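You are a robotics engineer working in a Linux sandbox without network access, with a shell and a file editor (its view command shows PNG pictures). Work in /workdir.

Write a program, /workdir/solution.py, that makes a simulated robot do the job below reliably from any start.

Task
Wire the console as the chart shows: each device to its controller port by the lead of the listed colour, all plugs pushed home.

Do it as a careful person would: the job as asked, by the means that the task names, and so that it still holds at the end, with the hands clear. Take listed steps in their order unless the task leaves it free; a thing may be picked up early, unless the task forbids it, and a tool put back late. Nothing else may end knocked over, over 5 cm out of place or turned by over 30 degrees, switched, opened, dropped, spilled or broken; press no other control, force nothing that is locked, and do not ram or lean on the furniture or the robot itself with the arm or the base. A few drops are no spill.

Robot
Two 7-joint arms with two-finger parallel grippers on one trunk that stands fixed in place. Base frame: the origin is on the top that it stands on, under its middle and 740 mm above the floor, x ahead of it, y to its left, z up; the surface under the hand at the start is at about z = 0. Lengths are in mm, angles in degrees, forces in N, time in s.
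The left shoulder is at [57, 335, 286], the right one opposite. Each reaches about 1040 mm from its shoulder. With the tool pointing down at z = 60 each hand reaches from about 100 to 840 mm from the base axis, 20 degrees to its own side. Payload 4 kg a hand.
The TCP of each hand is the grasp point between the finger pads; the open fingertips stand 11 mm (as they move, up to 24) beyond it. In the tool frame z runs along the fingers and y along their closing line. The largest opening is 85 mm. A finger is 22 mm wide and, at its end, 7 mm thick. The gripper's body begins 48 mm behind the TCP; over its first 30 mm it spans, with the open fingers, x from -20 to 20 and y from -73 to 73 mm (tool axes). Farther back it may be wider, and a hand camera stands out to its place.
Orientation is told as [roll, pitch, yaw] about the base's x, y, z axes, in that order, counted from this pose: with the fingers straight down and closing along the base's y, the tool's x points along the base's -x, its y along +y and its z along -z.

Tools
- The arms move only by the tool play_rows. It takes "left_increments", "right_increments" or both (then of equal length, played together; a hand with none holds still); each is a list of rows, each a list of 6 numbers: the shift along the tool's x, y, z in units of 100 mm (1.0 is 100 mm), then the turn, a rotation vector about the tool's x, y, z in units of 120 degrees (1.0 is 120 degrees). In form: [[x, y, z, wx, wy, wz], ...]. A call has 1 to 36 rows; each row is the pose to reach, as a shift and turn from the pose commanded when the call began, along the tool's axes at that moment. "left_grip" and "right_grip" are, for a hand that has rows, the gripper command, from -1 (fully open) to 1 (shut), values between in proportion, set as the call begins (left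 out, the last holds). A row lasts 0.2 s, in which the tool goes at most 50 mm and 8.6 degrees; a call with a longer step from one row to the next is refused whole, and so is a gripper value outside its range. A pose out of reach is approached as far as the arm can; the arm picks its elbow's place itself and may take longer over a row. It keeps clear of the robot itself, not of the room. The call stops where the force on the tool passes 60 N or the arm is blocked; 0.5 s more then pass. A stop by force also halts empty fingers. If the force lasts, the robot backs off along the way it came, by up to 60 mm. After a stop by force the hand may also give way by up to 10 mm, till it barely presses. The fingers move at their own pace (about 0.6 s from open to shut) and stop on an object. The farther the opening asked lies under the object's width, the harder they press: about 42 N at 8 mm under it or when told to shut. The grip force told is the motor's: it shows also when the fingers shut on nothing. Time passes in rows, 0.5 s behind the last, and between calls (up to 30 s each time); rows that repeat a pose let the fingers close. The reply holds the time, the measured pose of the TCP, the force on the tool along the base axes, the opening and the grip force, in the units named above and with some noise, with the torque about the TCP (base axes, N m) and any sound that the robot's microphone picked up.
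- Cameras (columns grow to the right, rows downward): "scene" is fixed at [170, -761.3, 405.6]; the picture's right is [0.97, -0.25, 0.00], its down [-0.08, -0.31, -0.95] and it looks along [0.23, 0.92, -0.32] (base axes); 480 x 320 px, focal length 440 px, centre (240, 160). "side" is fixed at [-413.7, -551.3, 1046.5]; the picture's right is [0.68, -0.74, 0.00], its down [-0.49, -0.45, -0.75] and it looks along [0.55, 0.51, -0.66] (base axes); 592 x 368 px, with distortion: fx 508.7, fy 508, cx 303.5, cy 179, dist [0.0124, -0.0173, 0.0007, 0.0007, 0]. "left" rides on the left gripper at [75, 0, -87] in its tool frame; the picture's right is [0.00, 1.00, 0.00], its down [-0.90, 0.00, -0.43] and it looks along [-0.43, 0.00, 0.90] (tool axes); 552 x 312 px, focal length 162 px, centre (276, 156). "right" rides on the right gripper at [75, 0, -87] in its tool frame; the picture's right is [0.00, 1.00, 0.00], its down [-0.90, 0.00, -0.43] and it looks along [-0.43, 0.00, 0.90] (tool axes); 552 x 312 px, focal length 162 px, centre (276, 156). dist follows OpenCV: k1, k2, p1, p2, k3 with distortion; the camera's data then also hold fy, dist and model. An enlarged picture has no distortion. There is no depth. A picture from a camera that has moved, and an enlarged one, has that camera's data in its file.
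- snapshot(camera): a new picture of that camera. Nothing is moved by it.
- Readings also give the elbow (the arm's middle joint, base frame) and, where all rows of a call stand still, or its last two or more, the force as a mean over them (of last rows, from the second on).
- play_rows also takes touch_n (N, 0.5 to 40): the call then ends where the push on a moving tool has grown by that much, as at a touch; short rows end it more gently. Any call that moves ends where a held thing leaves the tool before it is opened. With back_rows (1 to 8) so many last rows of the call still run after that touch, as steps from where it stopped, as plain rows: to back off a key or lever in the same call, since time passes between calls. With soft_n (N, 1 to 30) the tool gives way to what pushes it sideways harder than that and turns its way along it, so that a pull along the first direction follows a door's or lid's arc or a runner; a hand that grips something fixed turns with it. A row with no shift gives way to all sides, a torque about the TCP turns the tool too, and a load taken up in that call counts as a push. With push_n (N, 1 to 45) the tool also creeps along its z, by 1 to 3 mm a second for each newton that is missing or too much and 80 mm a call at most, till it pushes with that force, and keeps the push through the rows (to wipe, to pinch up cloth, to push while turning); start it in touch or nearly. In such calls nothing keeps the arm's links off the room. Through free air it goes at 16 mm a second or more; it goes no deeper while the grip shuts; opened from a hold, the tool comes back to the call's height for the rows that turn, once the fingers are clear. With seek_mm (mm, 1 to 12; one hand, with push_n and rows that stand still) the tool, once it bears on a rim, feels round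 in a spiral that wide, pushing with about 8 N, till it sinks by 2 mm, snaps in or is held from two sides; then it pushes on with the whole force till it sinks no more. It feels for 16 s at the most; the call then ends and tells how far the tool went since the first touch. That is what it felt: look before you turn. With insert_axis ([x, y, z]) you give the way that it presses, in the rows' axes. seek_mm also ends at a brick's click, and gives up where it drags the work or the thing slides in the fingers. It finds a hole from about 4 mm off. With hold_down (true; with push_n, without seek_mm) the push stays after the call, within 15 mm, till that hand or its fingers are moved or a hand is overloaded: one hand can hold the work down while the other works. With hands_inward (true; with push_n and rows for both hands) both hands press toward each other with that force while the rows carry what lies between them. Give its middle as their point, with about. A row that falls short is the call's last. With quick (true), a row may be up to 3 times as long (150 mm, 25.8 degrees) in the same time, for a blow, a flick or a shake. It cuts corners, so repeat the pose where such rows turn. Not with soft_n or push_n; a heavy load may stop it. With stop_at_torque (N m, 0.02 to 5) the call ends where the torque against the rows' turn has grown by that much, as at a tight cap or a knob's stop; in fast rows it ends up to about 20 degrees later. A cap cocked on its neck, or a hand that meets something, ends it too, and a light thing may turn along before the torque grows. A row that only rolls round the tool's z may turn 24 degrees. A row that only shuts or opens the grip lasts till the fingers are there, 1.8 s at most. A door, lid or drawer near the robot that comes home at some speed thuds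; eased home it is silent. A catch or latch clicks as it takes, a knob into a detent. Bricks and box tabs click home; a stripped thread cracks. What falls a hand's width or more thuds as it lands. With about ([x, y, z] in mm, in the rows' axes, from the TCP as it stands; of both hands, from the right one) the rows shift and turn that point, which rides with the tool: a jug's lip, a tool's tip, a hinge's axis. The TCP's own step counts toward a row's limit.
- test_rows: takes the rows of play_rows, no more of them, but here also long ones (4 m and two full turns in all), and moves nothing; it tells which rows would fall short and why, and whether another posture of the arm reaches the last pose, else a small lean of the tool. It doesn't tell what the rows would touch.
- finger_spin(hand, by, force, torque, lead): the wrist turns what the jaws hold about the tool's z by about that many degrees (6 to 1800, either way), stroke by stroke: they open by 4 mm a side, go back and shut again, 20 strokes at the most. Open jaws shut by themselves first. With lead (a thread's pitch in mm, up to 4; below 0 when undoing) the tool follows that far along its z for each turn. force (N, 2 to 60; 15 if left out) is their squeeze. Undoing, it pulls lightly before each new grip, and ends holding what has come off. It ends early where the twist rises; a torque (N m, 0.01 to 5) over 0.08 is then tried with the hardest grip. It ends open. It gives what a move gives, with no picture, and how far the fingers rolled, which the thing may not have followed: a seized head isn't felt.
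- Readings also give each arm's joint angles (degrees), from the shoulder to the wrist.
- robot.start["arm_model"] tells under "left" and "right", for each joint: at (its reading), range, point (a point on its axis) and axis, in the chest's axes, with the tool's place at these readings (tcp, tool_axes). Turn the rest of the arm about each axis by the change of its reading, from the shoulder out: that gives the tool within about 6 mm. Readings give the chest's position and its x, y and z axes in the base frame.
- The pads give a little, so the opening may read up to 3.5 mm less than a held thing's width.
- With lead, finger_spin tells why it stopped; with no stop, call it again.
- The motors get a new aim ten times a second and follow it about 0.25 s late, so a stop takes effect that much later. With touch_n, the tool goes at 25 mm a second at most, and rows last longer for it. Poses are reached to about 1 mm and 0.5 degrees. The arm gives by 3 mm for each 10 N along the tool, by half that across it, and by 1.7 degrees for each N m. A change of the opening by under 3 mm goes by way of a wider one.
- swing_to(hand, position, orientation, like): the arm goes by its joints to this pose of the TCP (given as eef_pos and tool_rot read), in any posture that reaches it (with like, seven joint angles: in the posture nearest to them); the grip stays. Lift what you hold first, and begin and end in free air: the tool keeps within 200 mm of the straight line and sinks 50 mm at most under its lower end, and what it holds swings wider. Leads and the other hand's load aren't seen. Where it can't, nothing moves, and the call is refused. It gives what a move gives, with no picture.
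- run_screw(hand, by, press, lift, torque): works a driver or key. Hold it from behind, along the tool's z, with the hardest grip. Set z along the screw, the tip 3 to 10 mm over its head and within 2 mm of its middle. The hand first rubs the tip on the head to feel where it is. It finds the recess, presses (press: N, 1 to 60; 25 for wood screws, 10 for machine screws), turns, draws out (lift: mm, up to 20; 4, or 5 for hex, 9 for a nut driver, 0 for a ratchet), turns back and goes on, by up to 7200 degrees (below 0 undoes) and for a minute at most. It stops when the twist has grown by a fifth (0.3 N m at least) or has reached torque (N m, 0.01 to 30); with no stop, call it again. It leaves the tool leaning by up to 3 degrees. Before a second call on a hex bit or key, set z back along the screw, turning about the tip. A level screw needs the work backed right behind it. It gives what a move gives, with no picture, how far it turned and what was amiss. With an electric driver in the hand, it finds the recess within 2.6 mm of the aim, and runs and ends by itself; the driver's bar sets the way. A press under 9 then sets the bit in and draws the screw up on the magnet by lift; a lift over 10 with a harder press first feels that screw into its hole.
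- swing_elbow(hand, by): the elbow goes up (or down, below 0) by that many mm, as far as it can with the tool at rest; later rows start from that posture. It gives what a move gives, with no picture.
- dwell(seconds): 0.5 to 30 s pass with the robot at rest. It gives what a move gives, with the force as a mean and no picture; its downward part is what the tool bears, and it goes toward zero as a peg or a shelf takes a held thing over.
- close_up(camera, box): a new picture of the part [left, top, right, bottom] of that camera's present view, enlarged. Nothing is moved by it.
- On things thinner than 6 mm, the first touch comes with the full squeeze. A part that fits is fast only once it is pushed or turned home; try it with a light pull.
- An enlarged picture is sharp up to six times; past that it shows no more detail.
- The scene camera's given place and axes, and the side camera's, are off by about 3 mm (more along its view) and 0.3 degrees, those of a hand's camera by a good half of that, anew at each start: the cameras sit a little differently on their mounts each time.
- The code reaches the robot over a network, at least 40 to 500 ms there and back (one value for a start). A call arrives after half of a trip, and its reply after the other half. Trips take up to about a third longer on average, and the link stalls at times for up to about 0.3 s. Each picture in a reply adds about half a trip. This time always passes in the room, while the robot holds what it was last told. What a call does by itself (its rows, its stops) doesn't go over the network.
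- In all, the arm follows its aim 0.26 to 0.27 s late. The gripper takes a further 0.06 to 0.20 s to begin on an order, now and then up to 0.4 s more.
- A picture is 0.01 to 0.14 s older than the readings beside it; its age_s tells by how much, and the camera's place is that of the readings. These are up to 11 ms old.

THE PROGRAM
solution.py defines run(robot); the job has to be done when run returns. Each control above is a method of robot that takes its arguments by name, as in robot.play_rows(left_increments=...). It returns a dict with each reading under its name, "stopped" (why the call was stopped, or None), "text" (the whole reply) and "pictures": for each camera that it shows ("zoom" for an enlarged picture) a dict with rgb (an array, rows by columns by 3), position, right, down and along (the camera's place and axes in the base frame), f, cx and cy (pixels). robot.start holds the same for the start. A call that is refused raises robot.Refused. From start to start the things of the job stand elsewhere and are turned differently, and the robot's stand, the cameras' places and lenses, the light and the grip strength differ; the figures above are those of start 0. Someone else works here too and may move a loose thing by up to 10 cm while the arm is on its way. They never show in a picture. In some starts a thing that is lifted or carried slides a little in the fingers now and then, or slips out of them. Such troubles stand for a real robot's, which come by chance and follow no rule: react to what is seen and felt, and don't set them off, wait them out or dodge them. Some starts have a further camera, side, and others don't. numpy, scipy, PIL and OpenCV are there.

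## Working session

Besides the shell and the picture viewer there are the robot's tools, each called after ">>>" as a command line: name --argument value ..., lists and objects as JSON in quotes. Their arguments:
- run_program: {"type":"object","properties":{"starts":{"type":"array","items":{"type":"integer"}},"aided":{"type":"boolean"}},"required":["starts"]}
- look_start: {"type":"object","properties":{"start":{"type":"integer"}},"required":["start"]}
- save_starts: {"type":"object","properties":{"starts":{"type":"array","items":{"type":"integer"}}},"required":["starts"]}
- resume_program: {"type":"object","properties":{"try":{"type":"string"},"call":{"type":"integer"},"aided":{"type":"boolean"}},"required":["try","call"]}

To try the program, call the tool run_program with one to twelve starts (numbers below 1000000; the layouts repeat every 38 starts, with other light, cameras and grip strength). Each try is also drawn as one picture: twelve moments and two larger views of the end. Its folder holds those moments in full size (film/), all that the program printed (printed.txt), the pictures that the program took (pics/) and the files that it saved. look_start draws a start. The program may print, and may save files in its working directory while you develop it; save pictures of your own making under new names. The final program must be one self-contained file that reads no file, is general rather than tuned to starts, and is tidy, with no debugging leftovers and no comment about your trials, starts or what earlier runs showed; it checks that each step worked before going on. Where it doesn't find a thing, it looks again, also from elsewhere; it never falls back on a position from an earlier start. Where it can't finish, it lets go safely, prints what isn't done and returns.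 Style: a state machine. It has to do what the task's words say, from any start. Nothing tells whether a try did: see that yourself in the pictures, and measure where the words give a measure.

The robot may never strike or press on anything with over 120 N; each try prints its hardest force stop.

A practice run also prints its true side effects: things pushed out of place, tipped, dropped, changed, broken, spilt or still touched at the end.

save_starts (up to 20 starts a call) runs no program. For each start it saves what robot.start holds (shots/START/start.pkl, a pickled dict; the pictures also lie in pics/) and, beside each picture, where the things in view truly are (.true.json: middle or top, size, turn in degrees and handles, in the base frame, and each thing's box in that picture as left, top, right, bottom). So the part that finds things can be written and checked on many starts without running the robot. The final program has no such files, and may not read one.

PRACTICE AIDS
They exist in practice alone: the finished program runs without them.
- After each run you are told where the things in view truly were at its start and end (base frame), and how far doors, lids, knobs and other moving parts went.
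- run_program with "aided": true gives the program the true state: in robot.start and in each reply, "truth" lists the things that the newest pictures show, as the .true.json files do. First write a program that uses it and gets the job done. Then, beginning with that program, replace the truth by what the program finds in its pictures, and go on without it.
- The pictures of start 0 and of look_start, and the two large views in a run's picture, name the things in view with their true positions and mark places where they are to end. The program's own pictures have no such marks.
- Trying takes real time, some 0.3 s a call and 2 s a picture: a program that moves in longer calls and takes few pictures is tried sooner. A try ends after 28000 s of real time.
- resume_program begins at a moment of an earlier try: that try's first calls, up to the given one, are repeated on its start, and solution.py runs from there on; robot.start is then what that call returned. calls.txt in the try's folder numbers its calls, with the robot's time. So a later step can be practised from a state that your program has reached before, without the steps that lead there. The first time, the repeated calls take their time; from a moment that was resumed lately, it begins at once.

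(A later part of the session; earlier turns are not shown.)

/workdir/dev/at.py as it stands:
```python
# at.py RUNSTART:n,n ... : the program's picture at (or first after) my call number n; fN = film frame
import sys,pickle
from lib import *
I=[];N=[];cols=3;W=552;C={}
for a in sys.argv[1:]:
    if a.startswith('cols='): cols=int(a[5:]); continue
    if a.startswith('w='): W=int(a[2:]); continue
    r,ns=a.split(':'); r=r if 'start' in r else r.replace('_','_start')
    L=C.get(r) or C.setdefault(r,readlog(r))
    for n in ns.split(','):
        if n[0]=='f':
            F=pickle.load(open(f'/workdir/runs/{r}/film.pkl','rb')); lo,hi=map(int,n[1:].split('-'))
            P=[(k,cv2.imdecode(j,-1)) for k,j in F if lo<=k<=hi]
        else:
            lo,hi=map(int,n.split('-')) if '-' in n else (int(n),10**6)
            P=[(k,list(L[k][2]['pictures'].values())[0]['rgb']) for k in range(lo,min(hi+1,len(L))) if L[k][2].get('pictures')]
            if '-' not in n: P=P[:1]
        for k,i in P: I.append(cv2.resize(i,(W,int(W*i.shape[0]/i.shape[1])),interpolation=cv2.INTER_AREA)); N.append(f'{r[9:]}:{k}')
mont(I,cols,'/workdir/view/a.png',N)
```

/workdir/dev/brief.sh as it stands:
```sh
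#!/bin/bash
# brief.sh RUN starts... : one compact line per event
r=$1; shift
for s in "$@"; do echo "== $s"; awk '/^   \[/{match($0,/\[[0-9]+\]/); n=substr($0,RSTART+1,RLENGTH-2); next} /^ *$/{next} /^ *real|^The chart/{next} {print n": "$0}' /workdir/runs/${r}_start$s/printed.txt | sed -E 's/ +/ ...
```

View /workdir/view/a.png

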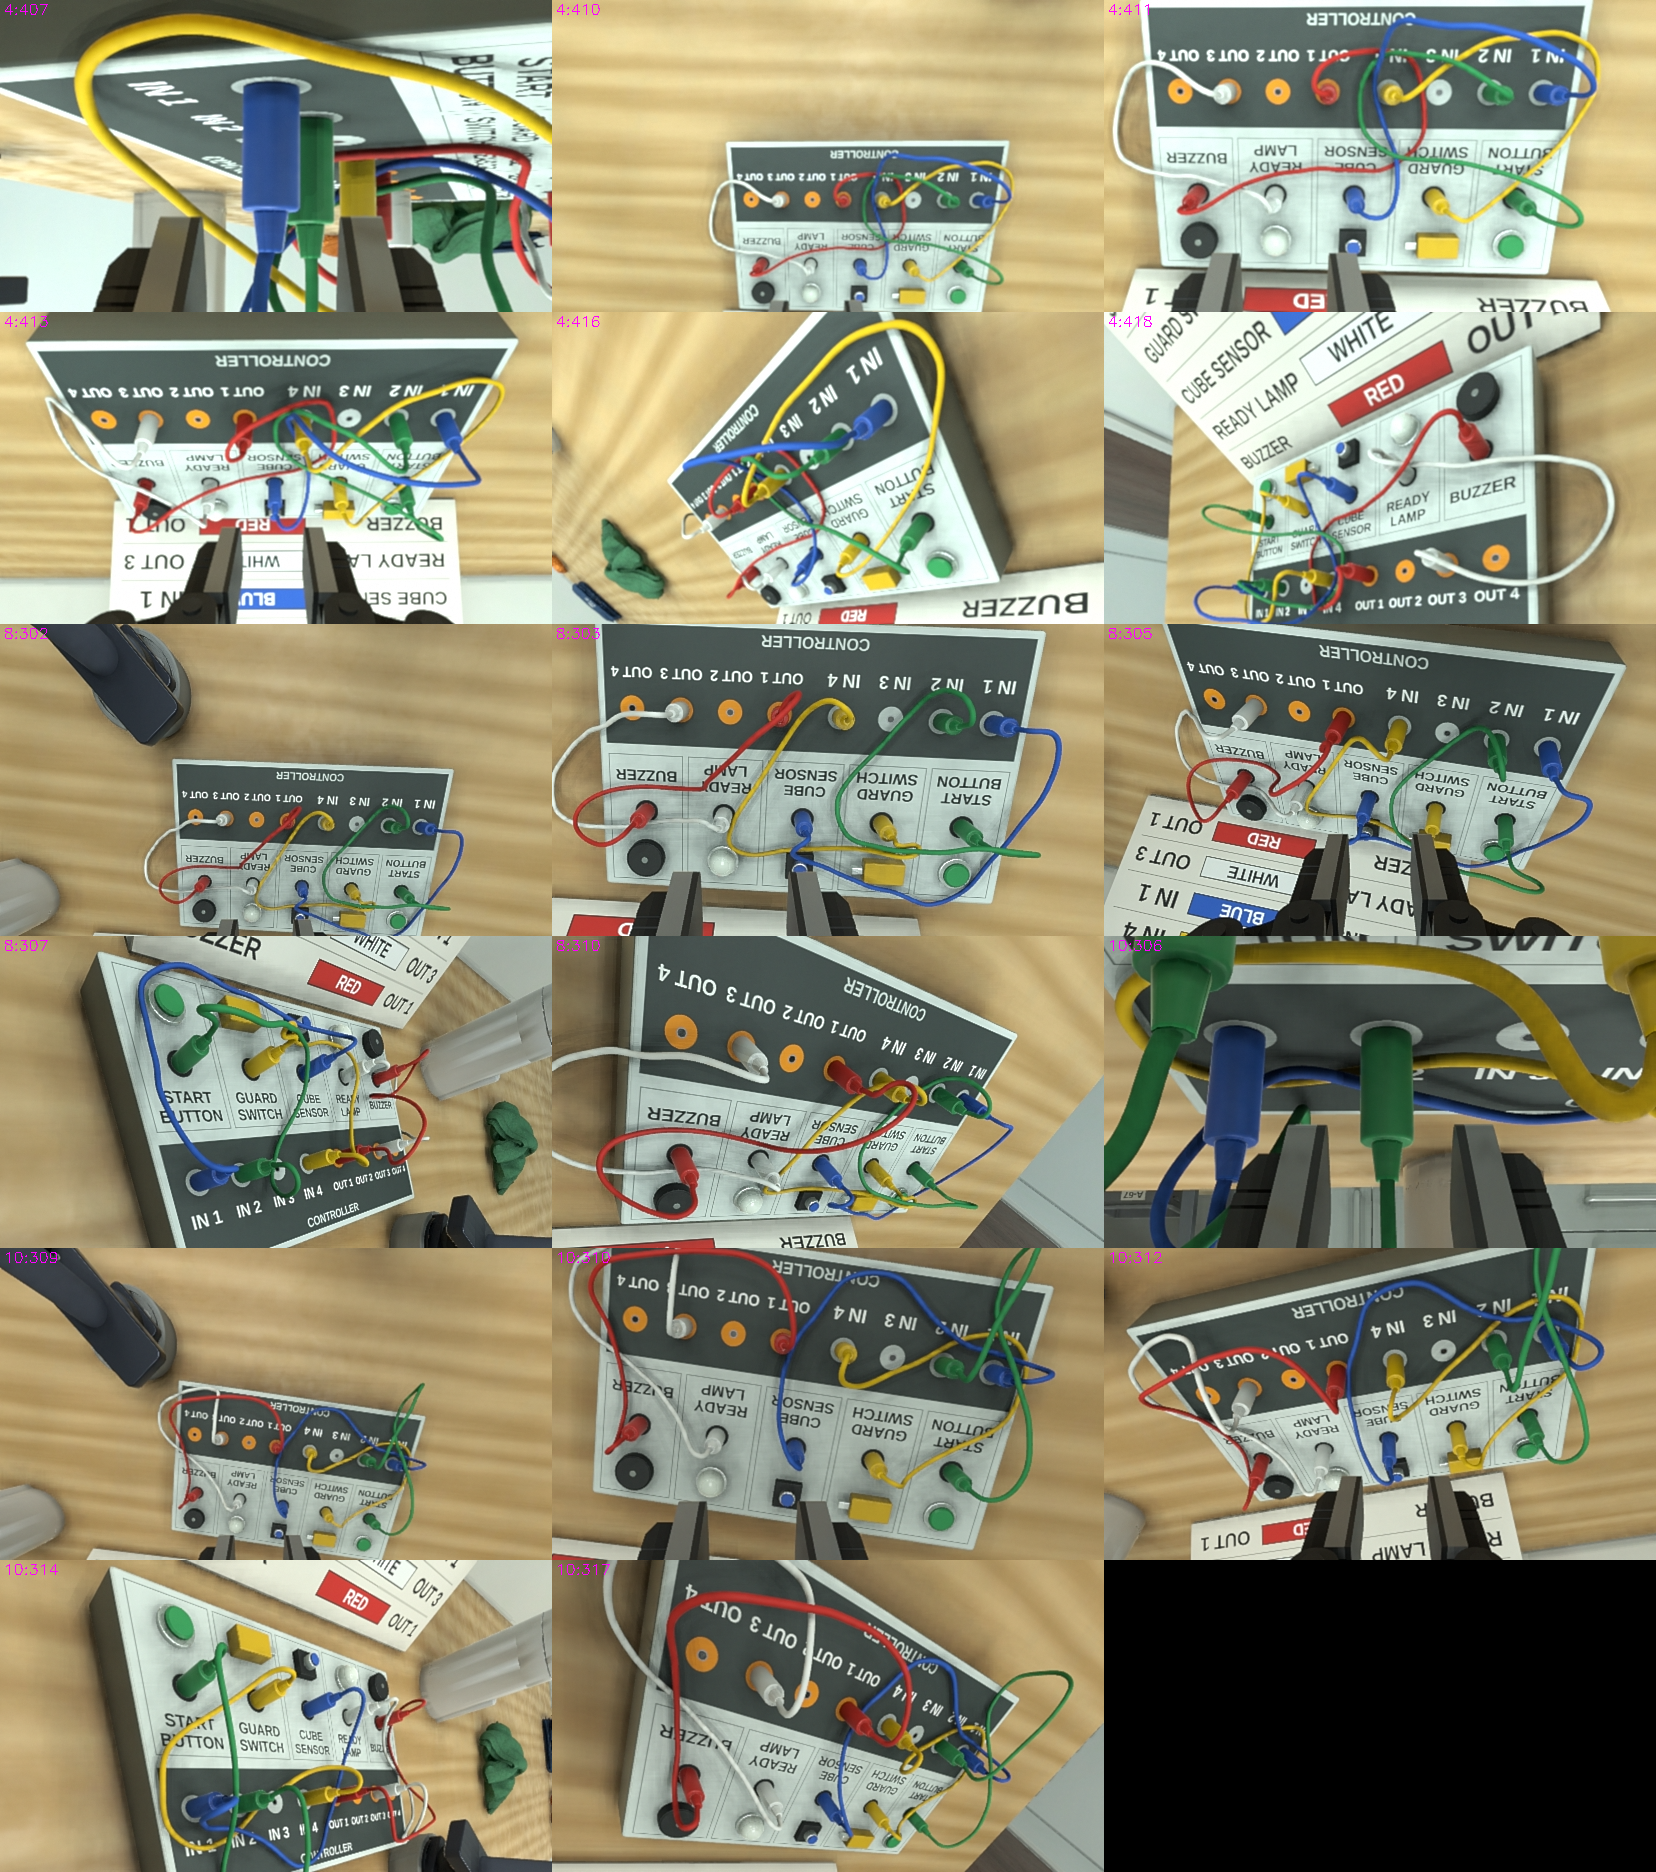

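```bash
cd /workdir/dev; python at.py 011_10:f26-85 cols=4 w=480; python - <<'E'
from PIL import Image
print(Image.open('/workdir/view/a.png').size)
E
```

```text
(2208, 1041)
```

View /workdir/view/a.png

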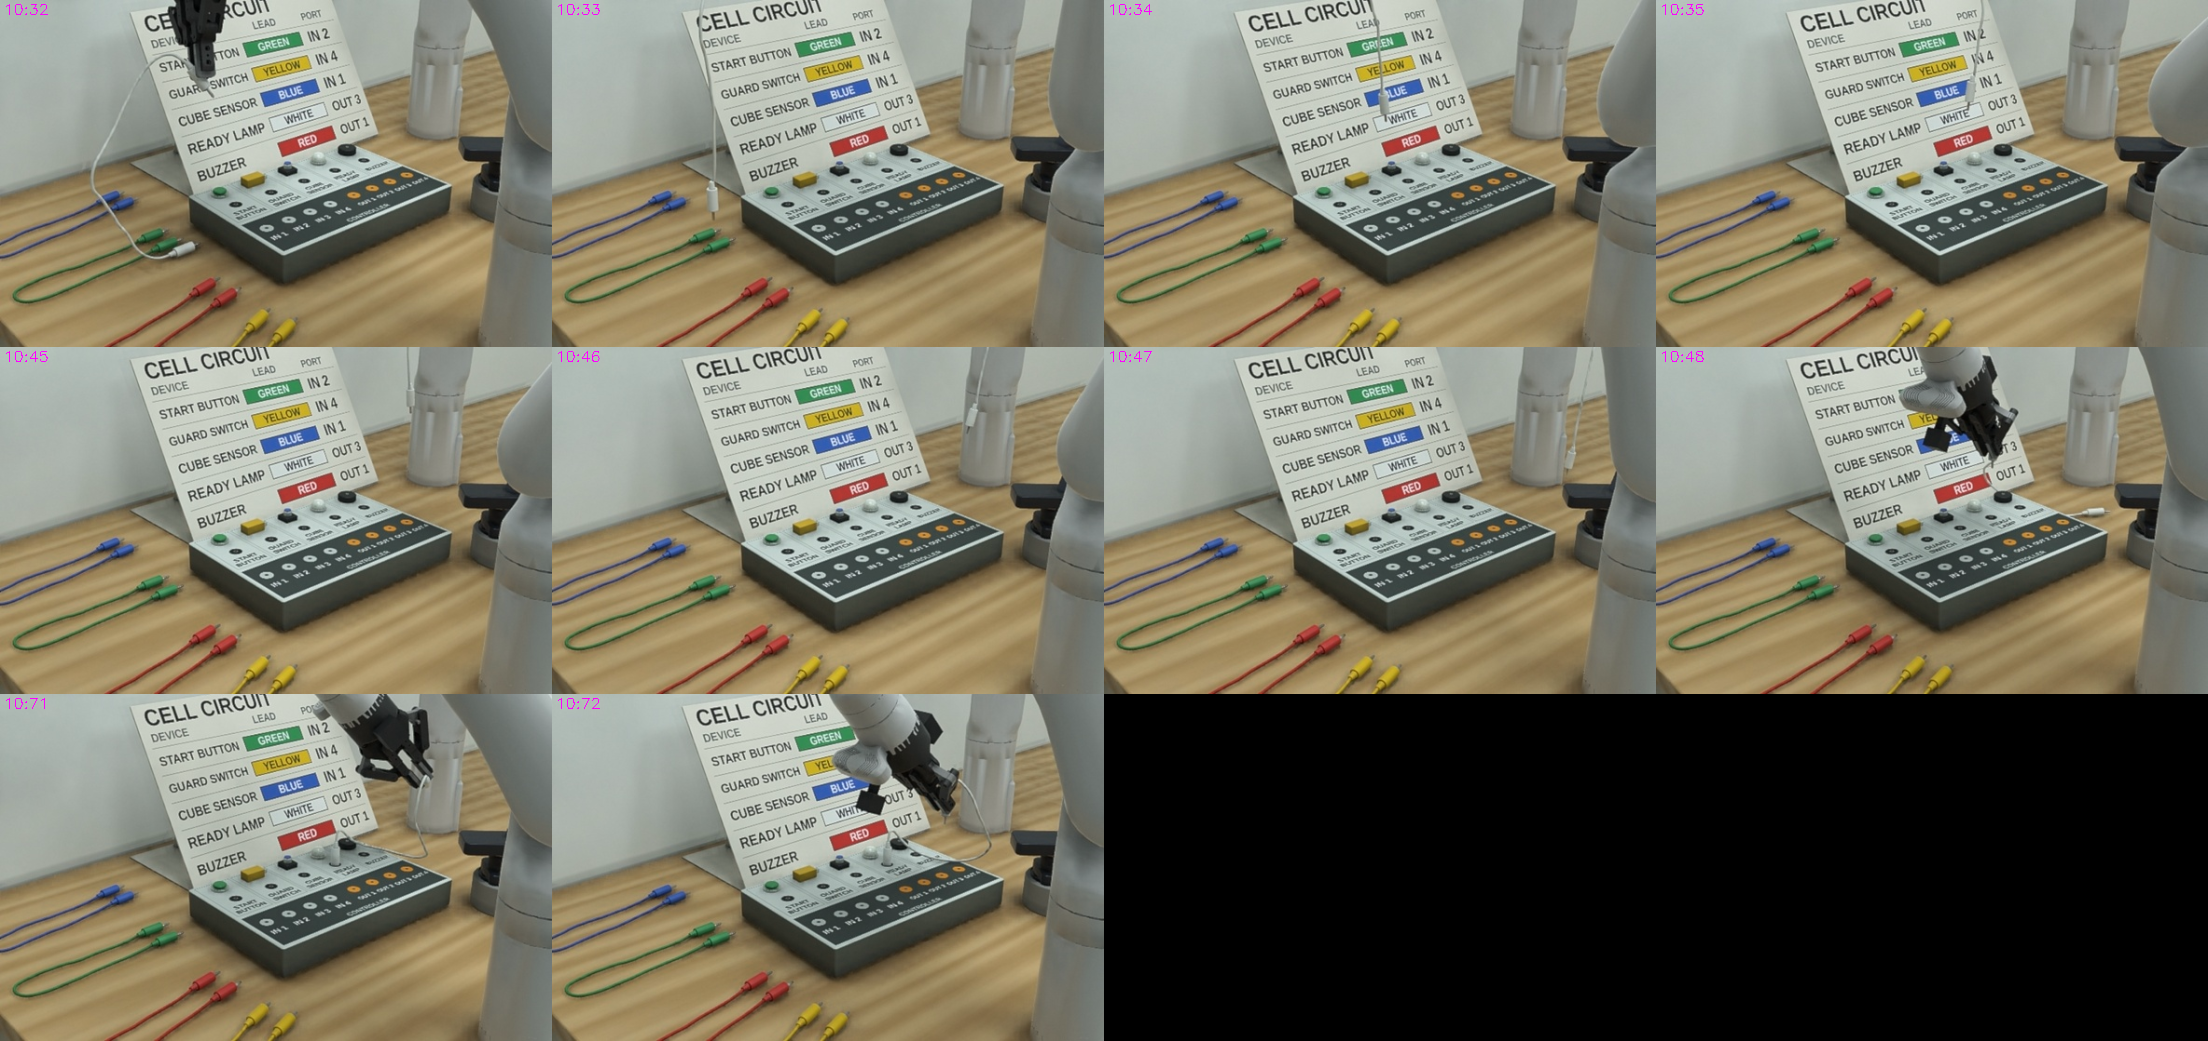

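```bash
cd /workdir/dev; sed -n '/\[93\]/,/\[138\]/p' ../runs/011_start4/printed.txt | cut -c1-260 | sed -E 's/ q \[[^]]*\]//' ; python at.py 011_4:94-137 cols=3 w=600
```

```text
   [93] t=277.8 (2) swing l [339.1, 522.2, 72.9] F [0.0, 0.2, -0.1] w 22.4
Taking red at [-284.  -44.] az -4 slant 35 cost 189 True
   [94] close_up
   near 1.0 [-0.2 -0.6  0. ] 0.0
   [95] t=282.6 (3) play_ l [334.5, 457.8, 41.5] F [0.8, -0.3, -1.5] w 19.5
   [96] t=285.0 (2) play_ l [334.5, 460.0, 23.7] F [-0.1, 0.2, 1.0] w 19.5
   [97] t=286.6 (2) play_ l [335.4, 460.3, 24.0] F [0.5, 0.7, 0.5] w 12.7
   [98] t=288.2 (3) play_ l [334.4, 459.5, 100.0] F [-0.7, 0.2, -0.7] w 12.7
   landing BUZZER [ 320. -120.]
   [99] swing_to REFUSED it found no way there; nothing moved
   [100] swing_to REFUSED it found no way there; nothing moved
   [101] swing_to REFUSED it found no way there; nothing moved
   [102] swing_to REFUSED it found no way there; nothing moved
   [103] swing_to REFUSED it found no way there; nothing moved
   [104] swing_to REFUSED it found no way there; nothing moved
   [105] t=298.7 (7) swing l [340.5, 489.8, 300.8] F [-0.6, 1.1, -0.5] w 12.7
   [106] t=302.7 (5) swing l [333.1, 503.7, 418.1] F [0.2, 0.7, -1.2] w 12.7
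   [107] t=306.3 (5) swing l [310.6, 500.6, 451.4] F [0.2, -0.8, -0.2] w 12.7
   [108] t=310.5 (7) swing l [296.6, 189.3, 451.5] F [0.4, -0.2, 0.2] w 12.7
   [109] t=314.9 (8) swing l [282.0, -122.5, 451.9] F [-0.1, 0.2, -0.3] w 12.7
   [110] t=320.8 (9) swing l [413.8, 50.3, 172.1] F [0.7, -0.2, 0.4] w 12.7
   side -165 cost 133
   [111] close_up
   rings 1 [-0.23  0.14]
   [112] t=323.6 (2) play_ l [415.4, 50.1, 126.8] F [0.4, -0.2, -0.5] w 12.7
   [113] t=325.8 (4) play_ l [413.7, 49.9, 98.1] F [-0.8, 0.3, 0.3] w 12.7
   [114] close_up
   ring [-0.28 -0.11] [0.3 1.1 0. ]
   [115] t=327.9 (3) play_ l [414.4, 50.8, 95.2] F [-0.4, 0.3, 0.8] w 12.7
   [116] t=346.5 (54) play_ l [418.5, 48.4, 72.3] F [-1.3, 0.0, 25.5] w 12.7 the left tool went since the first touch: [3.8, -2.7, -19.3]
   depth 18.6 [ 4.3 -2.7] 0.6 False
   [117] close_up
   [118] t=349.0 (6) play_ l [418.0, 49.5, 84.1] F [0.6, 0.2, -0.1] w 12.7
   [119] t=350.4 (5) play_ l [411.9, 57.0, 97.9] F [0.2, -0.4, 0.6] w 12.7
   [120] t=352.4 (6) play_ l [412.7, 58.2, 87.1] F [-0.6, -0.9, -0.2] w 12.7
   [121] t=353.6 (3) play_ l [412.6, 58.0, 87.3] F [-0.6, 0.7, -0.1] w 12.7
   [122] t=361.1 (22) play_ l [414.2, 52.3, 86.9] F [1.0, 0.5, 0.5] w 12.7
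   swept None
   [123] close_up
   [124] t=363.3 (4) play_ l [414.1, 52.2, 92.8] F [0.2, -0.2, 0.0] w 12.7
   [125] t=382.0 (54) play_ l [407.5, 51.3, 72.2] F [0.1, -5.5, 8.9] w 12.7 the left tool went since the first touch: [-6.9, -1.1, 0.0]
   depth 18.6 [-6.7  0.2] 0.7 False
   [126] close_up
   [127] t=384.5 (5) play_ l [408.5, 55.5, 90.2] F [0.9, 0.1, 0.1] w 12.7
   [128] t=386.0 (3) play_ l [414.4, 60.2, 95.5] F [-0.7, 0.3, -0.5] w 12.7
   [129] t=388.0 (5) play_ l [414.1, 59.8, 85.2] F [0.2, 0.5, 0.2] w 12.7
   [130] t=389.2 (3) play_ l [414.4, 59.7, 82.9] F [0.4, 0.6, -0.8] w 12.7
   [131] t=396.7 (21) play_ l [415.5, 55.5, 83.1] F [0.5, 0.3, 1.4] w 12.7
   swept None
   [132] close_up
   [133] t=398.7 (4) play_ l [414.7, 56.2, 92.5] F [-0.9, 0.2, 0.8] w 12.7
   [134] t=417.5 (51) play_ l [407.8, 56.2, 72.3] F [-0.6, -4.8, 7.0] w 12.7 the left tool went since the first touch: [-7.0, 0.0, 0.0]
   depth 18.8 [-6.4  5.1] 0.2 False
   [135] close_up
   [136] t=420.1 (5) play_ l [407.5, 59.6, 90.1] F [0.3, -0.2, -0.5] w 12.7
   [137] t=422.1 (4) play_ l [413.5, 54.2, 169.5] F [-0.3, -0.4, -0.1] w 12.7
Setback in 'push': the plug didn't go home in BUZZER.
   [138] t=430.6 (13) swing l [394.5, 1.0, 227.9] F [0.6, -0.3, -0.4] w 12.7
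```

View /workdir/view/a.png

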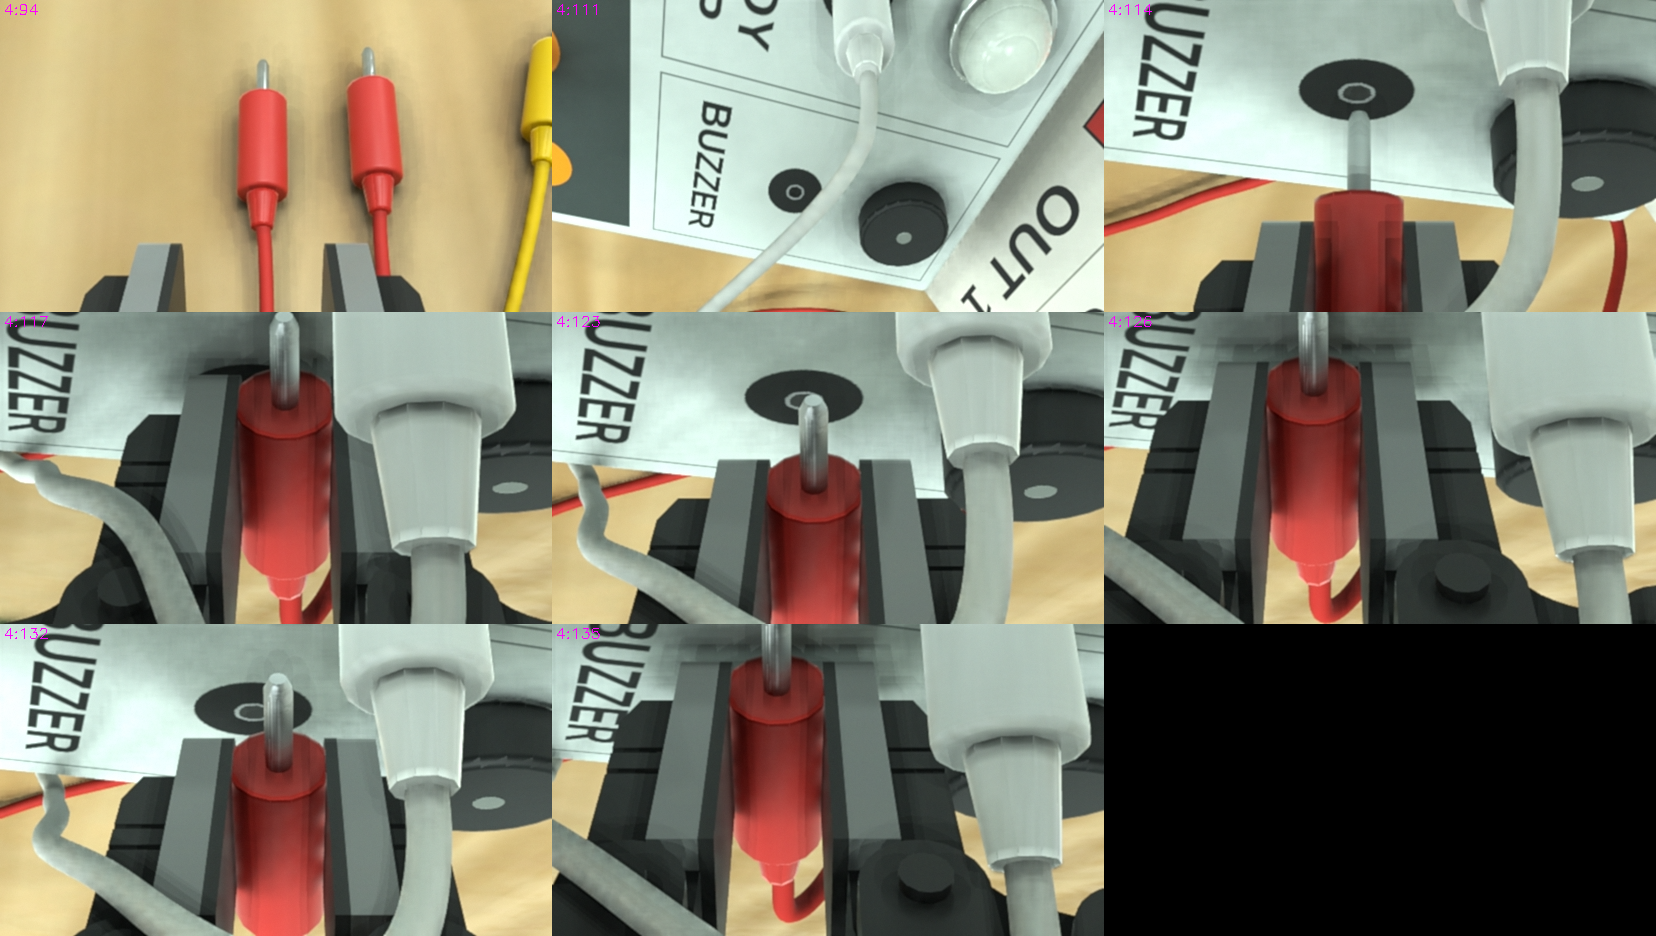

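```bash
cd /workdir/dev; W=420 ./brief.sh 011 0 13 | head -40; python at.py 011_0:99-118,192-210 011_13:171-190 cols=4 w=480
```

```text
== 0
| console 0.78 [0.5 -0.5 0]
25: T white at [-265 7] az 14 slant 35 cost 151 True | near 0.89 [0.4 -0.7 0] 2.0 | landing READY LAMP [160 -180] | side 180 cost 67 | rings 3 [-1.1 0.08] | ring [-1.06 -0.12] [1.6 0.6 0] | depth 14.4 [-0.9 0.4] 3.0 True | standing 0.42 2.6 | HOME READY LAMP.
4 49: !! 'approach': the hand has no room at the white plug.
58: T red at [-255 -64] az 25 slant 110 cost 56 False | near 1.0 [0.3 -2.2 0] 0.0
71: T red at [-246 -94] az -1 slant 35 cost 127 True | near 1.0 [0.9 -0.4 0] 0.0 | landing OUT 1 [-260 -80] | side 75 cost 106 | rings 5 [-0.17 0.45] | ring [0.03 0.03] [0.4 -0.9 -0] | depth 14.8 [-0.7 0.3] 2.6 True | standing 0.92 -0.6 | HOME OUT 1.
98: T red at [-229 -32] az -174 slant 50 cost 281 True | near 0.85 [-0.3 0.5 0] 7.0 | side -90 cost 49 | rings 1 [-0.74 -1.1] | ring [-0.33 -0.41] [-0.9 0.4 0] | depth 4.4 [-7.6 1.9] 7.9 False | swept None | depth 4.7 [-6.1 1.6] 5.1 False | swept None | depth 4.8 [-7.1 2] 6.9 False
134: !! 'push': the plug didn't go home in BUZZER.
3 145: !! 'approach': the hand has no room at the red plug.
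156: T yellow at [-225 -161] az 12 slant 130 cost 241 False | near 0.95 [-0.2 -0.3 0] 1.0
169: T yellow at [-237 -99] az -12 slant 35 cost 115 True | near 0.97 [0.8 -0.7 0] 2.0 | landing GUARD SWITCH [-320 -40] | side -60 cost 96 | rings 3 [-0.7 -0.16] | ring [0.21 -0.49] [-0.3 -0.4 -0] | depth 14.4 [-0.9 0.9] 3.6 True | standing 0.88 -0.3 | HOME GUARD SWITCH.
191: T yellow at [-247 9] az -147 slant 50 cost 343 True | near 0.98 [0 2.6 0] 3.0 | side 165 cost 98 | rings 2 [-0.72 -0.49] | ring [-0.18 -0.37] [0.6 0.7 0] | depth 6.3 [2.4 4.8] 3.7 False | swept None | depth 6.3 [1.6 5.3] 3.5 False | swept None | depth 7.2 [1.8 4.5] 3.2 False
227: !! 'push': the plug didn't go home in IN 4.
3 227: !! 'lay_down': there is no place to lay the plug.
== 13
| console 0.74 [-0.3 0.3 -0]
26: T white at [-264 -36] az 3 slant 35 cost 130 True | near 0.87 [-0.6 -0.2 0] 3.0 | landing READY LAMP [200 -180] | side 180 cost 60 | rings 3 [0.04 -0.38] | ring [-0.45 -0.12] [0.5 -0 0] | depth 16.5 [0.4 -0.7] 4.4 True | standing 0.32 1.3 | HOME READY LAMP.
4 56: !! 'approach': the hand has no room at the white plug.
79: T red at [-289 -88] az 1 slant 35 cost 124 True | near 1.0 [-1 0 0] 1.0 | landing BUZZER [200 -200] | side -165 cost 138 | rings 1 [-0.01 -0.12] | ring [-0.31 -0.13] [-0 0.4 0] | depth 14.1 [0.7 -1] 2.9 True | standing 1.0 -0.5 | HOME BUZZER.
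108: T red at [232 -123] az -59 slant 70 cost 54 False | near 1.0 [-0.3 0 0] 0.0
121: T red at [283 -17] az -55 slant 35 cost 163 True | near 1.0 [-0.7 0.5 0] 1.0 | side 150 cost 80 | rings 3 [-0.01 -0.08] | ring [-0.32 0.05] [0.7 -0.3 0] | depth 16.6 [0.9 -0.1] 4.7 True | standing 1.0 -1.0 | HOME OUT 1. | console 0.69 [-0.1 0.2 -0]
145: T yellow at [-253 -188] az 2 slant 35 cost 292 True | near 1.0 [-0.6 0.5 0] 2.0 | landing IN 4 [-260 -100] | side 120 cost 118 | rings 3 [-0.06 0.05] | ring [-0.44 -0.09] [1.8 0.2 0] | depth 15.6 [-0.2 -1.2] 4.9 True | standing 1.0 -0.7 | HOME IN 4.
170: T yellow at [-248 -79] az -169 slant 50 cost 181 True | near 0.98 [0.5 0.9 0] 2.0 | side 180 cost 42 | rings 1 [-0.48 -0.04] | ring [-0.5 -0.17] [-0.1 1.1 0] | depth 8.5 [4.1 6] 5.2 False | swept None | depth 7.2 [2.6 1.7] 3.3 False | swept stopped in row 8 (left hand): the force on the tool changed by as much as was asked; the commanded pose now lies on the row's line, as far along as the tool got | depth 15.7 
207: !! 'push': the plug didn't go home in GUARD SWITCH.
3 219: !! 'approach': the hand has no room at the yellow plug.
226: T blue at [-284 144] az 36 slant 35 cost 139 True | near 1.0 [-0.3 -0.6 0] 1.0 | landing CUBE SENSOR [-60 -200] | side 105 cost 91 | rings 1 [-0.1 0.05] | ring [-0.42 0.16] [0.2 -0.3 0] | depth 16.3 [1.4 -0.9] 4.4 True | standing 0.9 -0.6 | HOME CUBE SENSOR.
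4 248: !! 'approach': the hand has no room at the blue plug.
```

View /workdir/view/a.png

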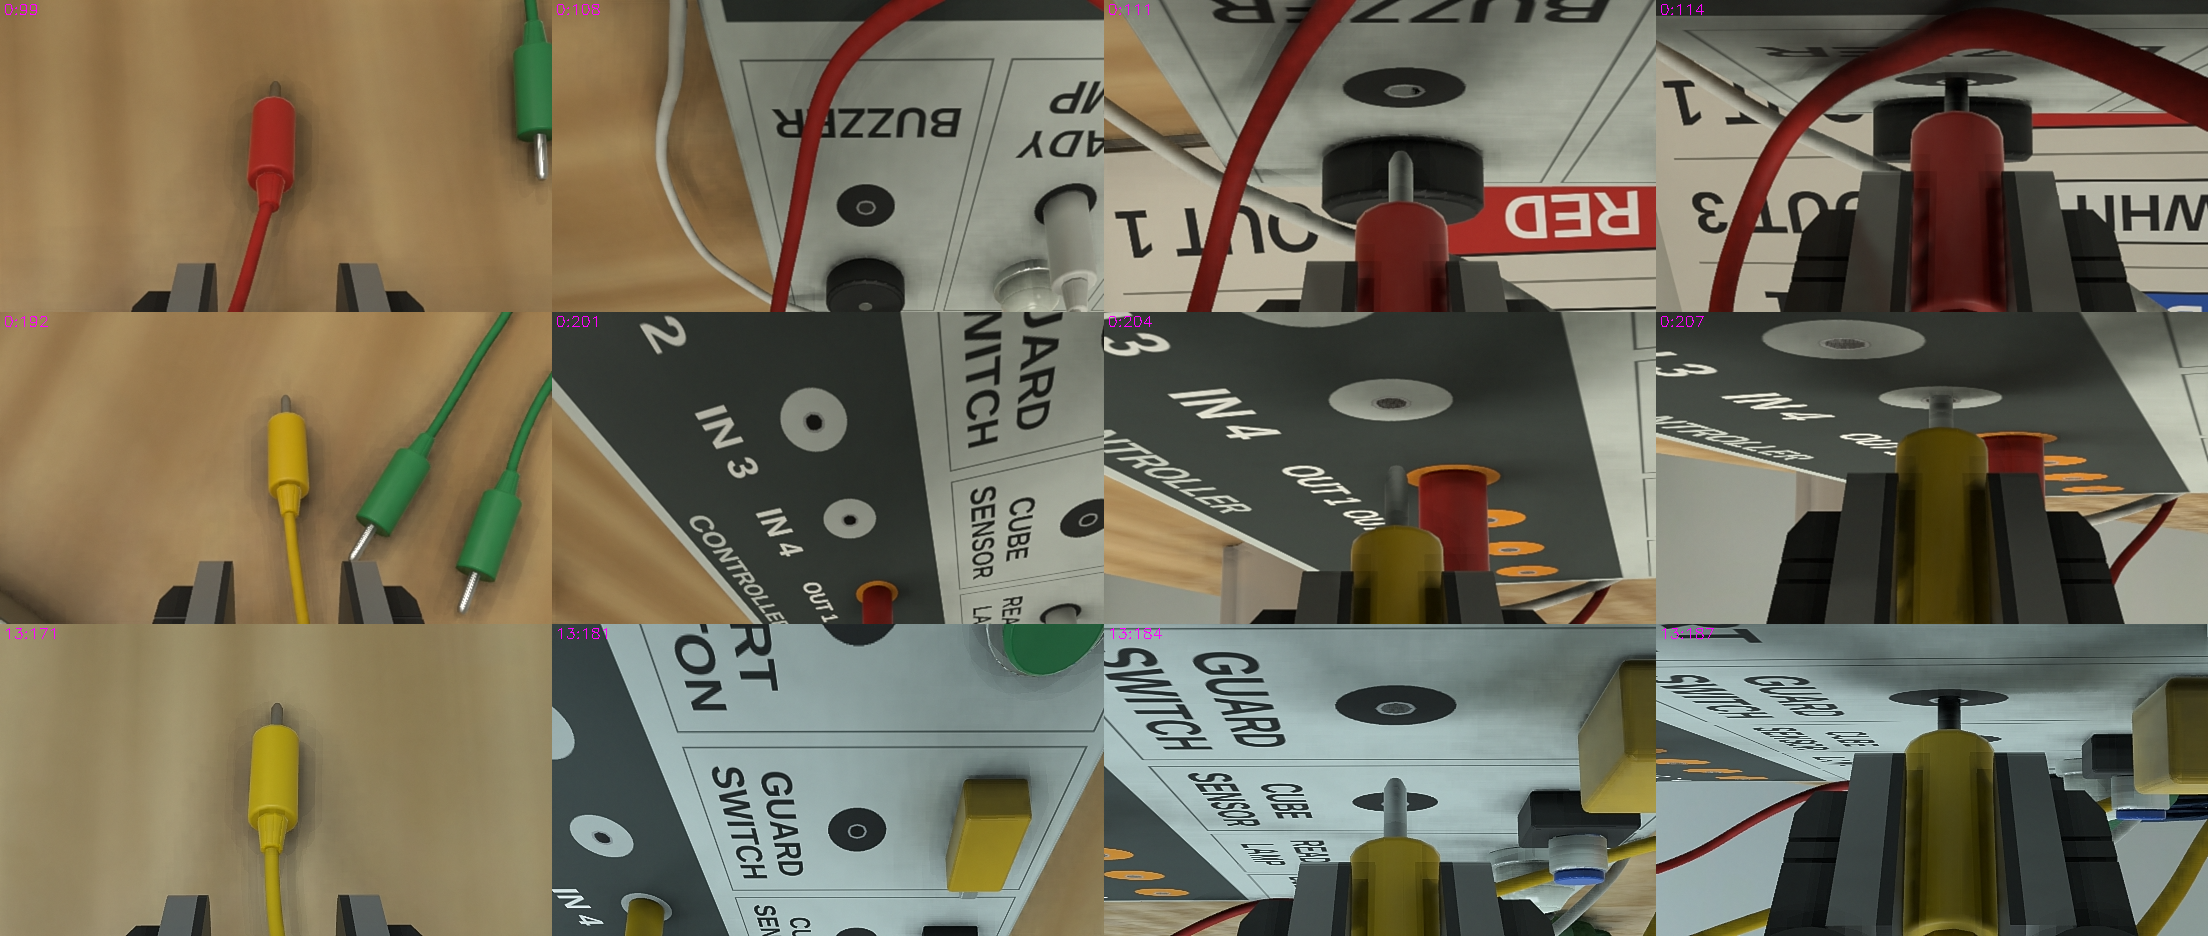

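```bash
cd /workdir/dev; W=420 ./brief.sh 011 22 1 6 | head -60; python at.py 011_22:24-26,f26-45,46-75 cols=4 w=480; ls ../shots/22; python - <<'E'
import json,glob
f=glob.glob('/workdir/shots/22/pics/*left*.true.json')[0]
print(open(f).read()[:1500])
E
```

```text
== 22
| console 0.74 [-0 0.2 0]
25: T white at [-277 87] az -9 slant 35 cost 151 True | near 0.89 [0 -0.6 0] 3.0 | landing READY LAMP [240 -160] | side 90 cost 64 | rings 3 [-0.15 -0.21] | ring [-0.45 -0.03] [1.8 0.1 0] | depth 15.8 [-2.4 0.8] 5.2 True | standing 0.29 2.9 | HOME READY LAMP.
47: T white at [220 -100] az -57 slant 90 cost 47 False | near 0.93 [0.3 0 0] 3.0
61: T white at [321 17] az -20 slant 35 cost 166 True | near 0.92 [-0.3 -0.5 0] 4.0 | side -105 cost 76 | rings 3 [-0.24 0.1] | ring [-0.16 -0.07] [-0.9 -0.5 0] | depth 15.5 [0.9 1.8] 3.1 True | standing 0.5 -0.5 | HOME OUT 3. | console 0.75 [0.1 0.4 0]
4 83: !! 'approach': the hand has no room at the red plug.
93: T yellow at [-262 -49] az -20 slant 35 cost 245 True | near 0.99 [-0.3 -0.6 0] 1.0 | landing IN 4 [180 -180] | side 120 cost 39 | rings 5 [0.12 -0.22] | ring [0.07 -0.12] [0.5 0.9 -0] | depth 15.3 [0 0.8] 4.1 True | standing 0.96 -0.7 | HOME IN 4.
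4 118: !! 'approach': the hand has no room at the yellow plug.
129: T blue at [-178 278] az 1 slant 35 cost 437 True | near 1.0 [-0.1 -0.4 0] 1.0 | landing CUBE SENSOR [160 -180] | side 105 cost 81 | rings 2 [0.03 -0.15] | ring [-0.07 -0.05] [0.3 0.4 0] | depth 14.3 [-0.2 1.2] 5.9 True | standing 1.0 -0.5 | HOME CUBE SENSOR.
4 152: !! 'approach': the hand has no room at the blue plug.
== 1
| console 0.71 [0.1 0.1 -0]
24: T white at [-228 38] az 1 slant 35 cost 109 True | near 0.91 [-0.5 -0.4 0] 3.0 | landing READY LAMP [120 -200] | side -165 cost 97 | rings 1 [-0.32 -0.23] | ring [-0.58 0.12] [0.1 0.7 0] | depth 13.5 [-0.3 -1] 6.6 True | standing 0.41 3.1 | HOME READY LAMP.
4 46: !! 'approach': the hand has no room at the white plug.
69: T red at [-227 -38] az -7 slant 35 cost 133 True | near 1.0 [-0.6 -0.6 0] 0.0 | landing BUZZER [140 -200] | side -165 cost 163 | rings 1 [-0.46 0.01] | ring [-0.6 -0.14] [0.2 0.9 0] | depth 12.1 [-0.1 -1.7] 3.3 True | standing 1.0 -1.0 | HOME BUZZER.
4 94: !! 'approach': the hand has no room at the red plug.
103: T yellow at [-206 -175] az -15 slant 130 cost 313 False | near 1.0 [0.4 0 0] 0.0
116: T yellow at [-252 -77] az 1 slant 130 cost 103 False | near 1.0 [0.6 0.7 0] 1.0
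129: T yellow at [-295 -15] az 41 slant 110 cost 57 False | near 1.0 [0.5 -0.4 0] 0.0
142: T yellow at [-239 23] az 28 slant 90 cost 53 False | near 1.0 [0.8 -0.1 0] 1.0
152: !! 'lay_down': the yellow plug has been laid down often.
157: T yellow at [-279 161] az 44 slant 50 cost 330 True | near 1.0 [-0.3 -0.3 0] 0.0 | landing GUARD SWITCH [-200 -180] | side -60 cost 147 | rings 2 [0.16 -0.2] | ring [-0.15 0.1] [-1.6 -0.2 0] | depth 13.5 [0.6 -1.5] 5.9 True | standing 0.88 -0.6 | HOME GUARD SWITCH.
188: T yellow at [-201 -144] az -95 slant 70 cost 107 False | near 1.0 [0.1 0.5 0] 1.0
3 200: !! 'approach': the hand has no room at the yellow plug.
== 6
| console 0.77 [-0.3 0.1 -0.1]
27: T white at [-266 58] az -9 slant 35 cost 161 True | near 0.89 [-1.3 0.2 0] 4.0 | landing OUT 3 [280 -200] | side 120 cost 35 | rings 4 [0.91 -0.06] | ring [0.52 -0.03] [0.4 1.1 -0] | depth 17.0 [-2 -2.7] 4.9 True | standing 0.7 0.1 | HOME OUT 3.
63: T white at [348 23] az 25 slant 35 cost 194 True | near 0.93 [-2.2 -0.1 0] 4.0 | side -180 cost 83 | rings 1 [0.68 -0.03] | ring [0.37 0.25] [-0.9 0.2 -0] | depth 16.7 [-0.6 -0.7] 5.1 True | standing 0.28 1.2 | HOME READY LAMP. | console 0.77 [-0.3 0.2 0]
89: T red at [-258 17] az 7 slant 35 cost 138 True | near 1.0 [-0.6 0.2 0] 1.0 | landing BUZZER [240 -180] | side -15 cost 107 | rings 1 [-1.02 0] | ring {} [-0.3 -1.2 -0] | swept None | depth 16.8 [-0.8 -1] 3.3 True | standing 0.76 -0.3 | HOME BUZZER.
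4 125: !! 'approach': the hand has no room at the red plug.
135: T yellow at [-282 -97] az 2 slant 35 cost 204 True | near 1.0 [-1 -0.5 0] 1.0 | landing GUARD SWITCH [-320 40] | side -45 cost 50 | rings 3 [0.16 0.11] | ring [-0.31 0.33] [-0.2 -0.9 0] | depth 16.7 [-0.7 -0.5] 4.1 True | standing 0.92 -0.7 | HOME GUARD SWITCH.
4 157: !! 'approach': the hand has no room at the yellow plug.
168: T blue at [-240 215] az -1 slant 35 cost 324 True | near 1.0 [-0.6 -0.9 0] 1.0 | landing IN 1 [-340 0] | side -15 cost 35 | rings 2 [0.08 -0.44] | ring [-0.29 -0.02] [0.3 -0.6 0] | depth 16.6 [-0.7 -0.9] 4.4 True | standing 1.0 -0.5 | HOME IN 1.
191: T blue at [-300 15] az 161 slant 42 cost 443 True | near 1.0 [-0.1 0.8 0] 0.0 | side -75 cost 121 | rings 1 [0.08 -0.15] | ring [-0.48 -0.07] [-1.2 0.4 0] | depth 17.4 [-0.2 -1.4] 3.1 True | standing 0.77 0.3 | HOME CUBE SENSOR. | console 0.71 [-0.4 0.2 -0]
4 223: !! 'approach': the hand has no room at the green plug.
pics
start.pkl
{"time_s": 0.0, "things": [{"name": "green lead", "centre": [404.0, 453.0, 2.0], "corners": [[393.0, 534.0, 2.0], [383.0, 359.0, 6.0], [418.0, 358.0, 6.0], [419.0, 534.0, 2.0]], "top_z": 6.0, "box": [165, 74, 258, 99]}, {"name": "green plug", "centre": [383.0, 335.0, 7.0], "size": [13.0, 13.0, 51.0], "yaw": -138.0, "tilt": 90, "foot_top_z": [0.0, 13.0], "box": [140, 71, 166, 79]}, {"name": "green plug", "centre": [418.0, 335.0, 7.0], "size": [13.0, 13.0, 51.0], "yaw": -6.0, "tilt": 90, "foot_top_z": [0.0, 13.0], "box": [145, 90, 170, 97]}, {"name": "yellow lead", "centre": [206.0, 433.0, 6.0], "corners": [[172.0, 351.0, 6.0], [193.0, 337.0, 6.0], [230.0, 510.0, 2.0], [209.0, 514.0, 2.0]], "top_z": 10.0}, {"name": "yellow plug", "centre": [161.0, 330.0, 6.0], "size": [13.0, 13.0, 51.0], "yaw": -26.0, "tilt": 90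, "foot_top_z": [-1.0, 14.0]}, {"name": "yellow plug", "centre": [190.0, 314.0, 6.0], "size": [13.0, 13.0, 51.0], "yaw": -5.0, "tilt": 90, "foot_top_z": [-1.0, 14.0]}, {"name": "blue lead", "centre": [515.0, 426.0, 2.0], "corners": [[480.0, 503.0, 2.0], [522.0, 330.0, 6.0], [556.0, 339.0, 6.0], [505.0, 510.0, 2.0]], "top_z": 6.0, "box": [170, 121, 248, 155]}, {"name": "blue plug", "centre": [528.0, 307.0, 7.0], "size": [13.0, 13.0, 51.0], "yaw": -162.0, "tilt": 90, "foot_top_z": [0.0, 13.0], "box": [151, 139, 171, 147]}, {"name": "blue plug", "centre": [561.0, 316.0, 7.0], "size": [13.0, 13.0, 51.0], "yaw": 7.0, "tilt": 90, "foot_top_z": [0.0, 13.0], "box": [159, 153, 17
```

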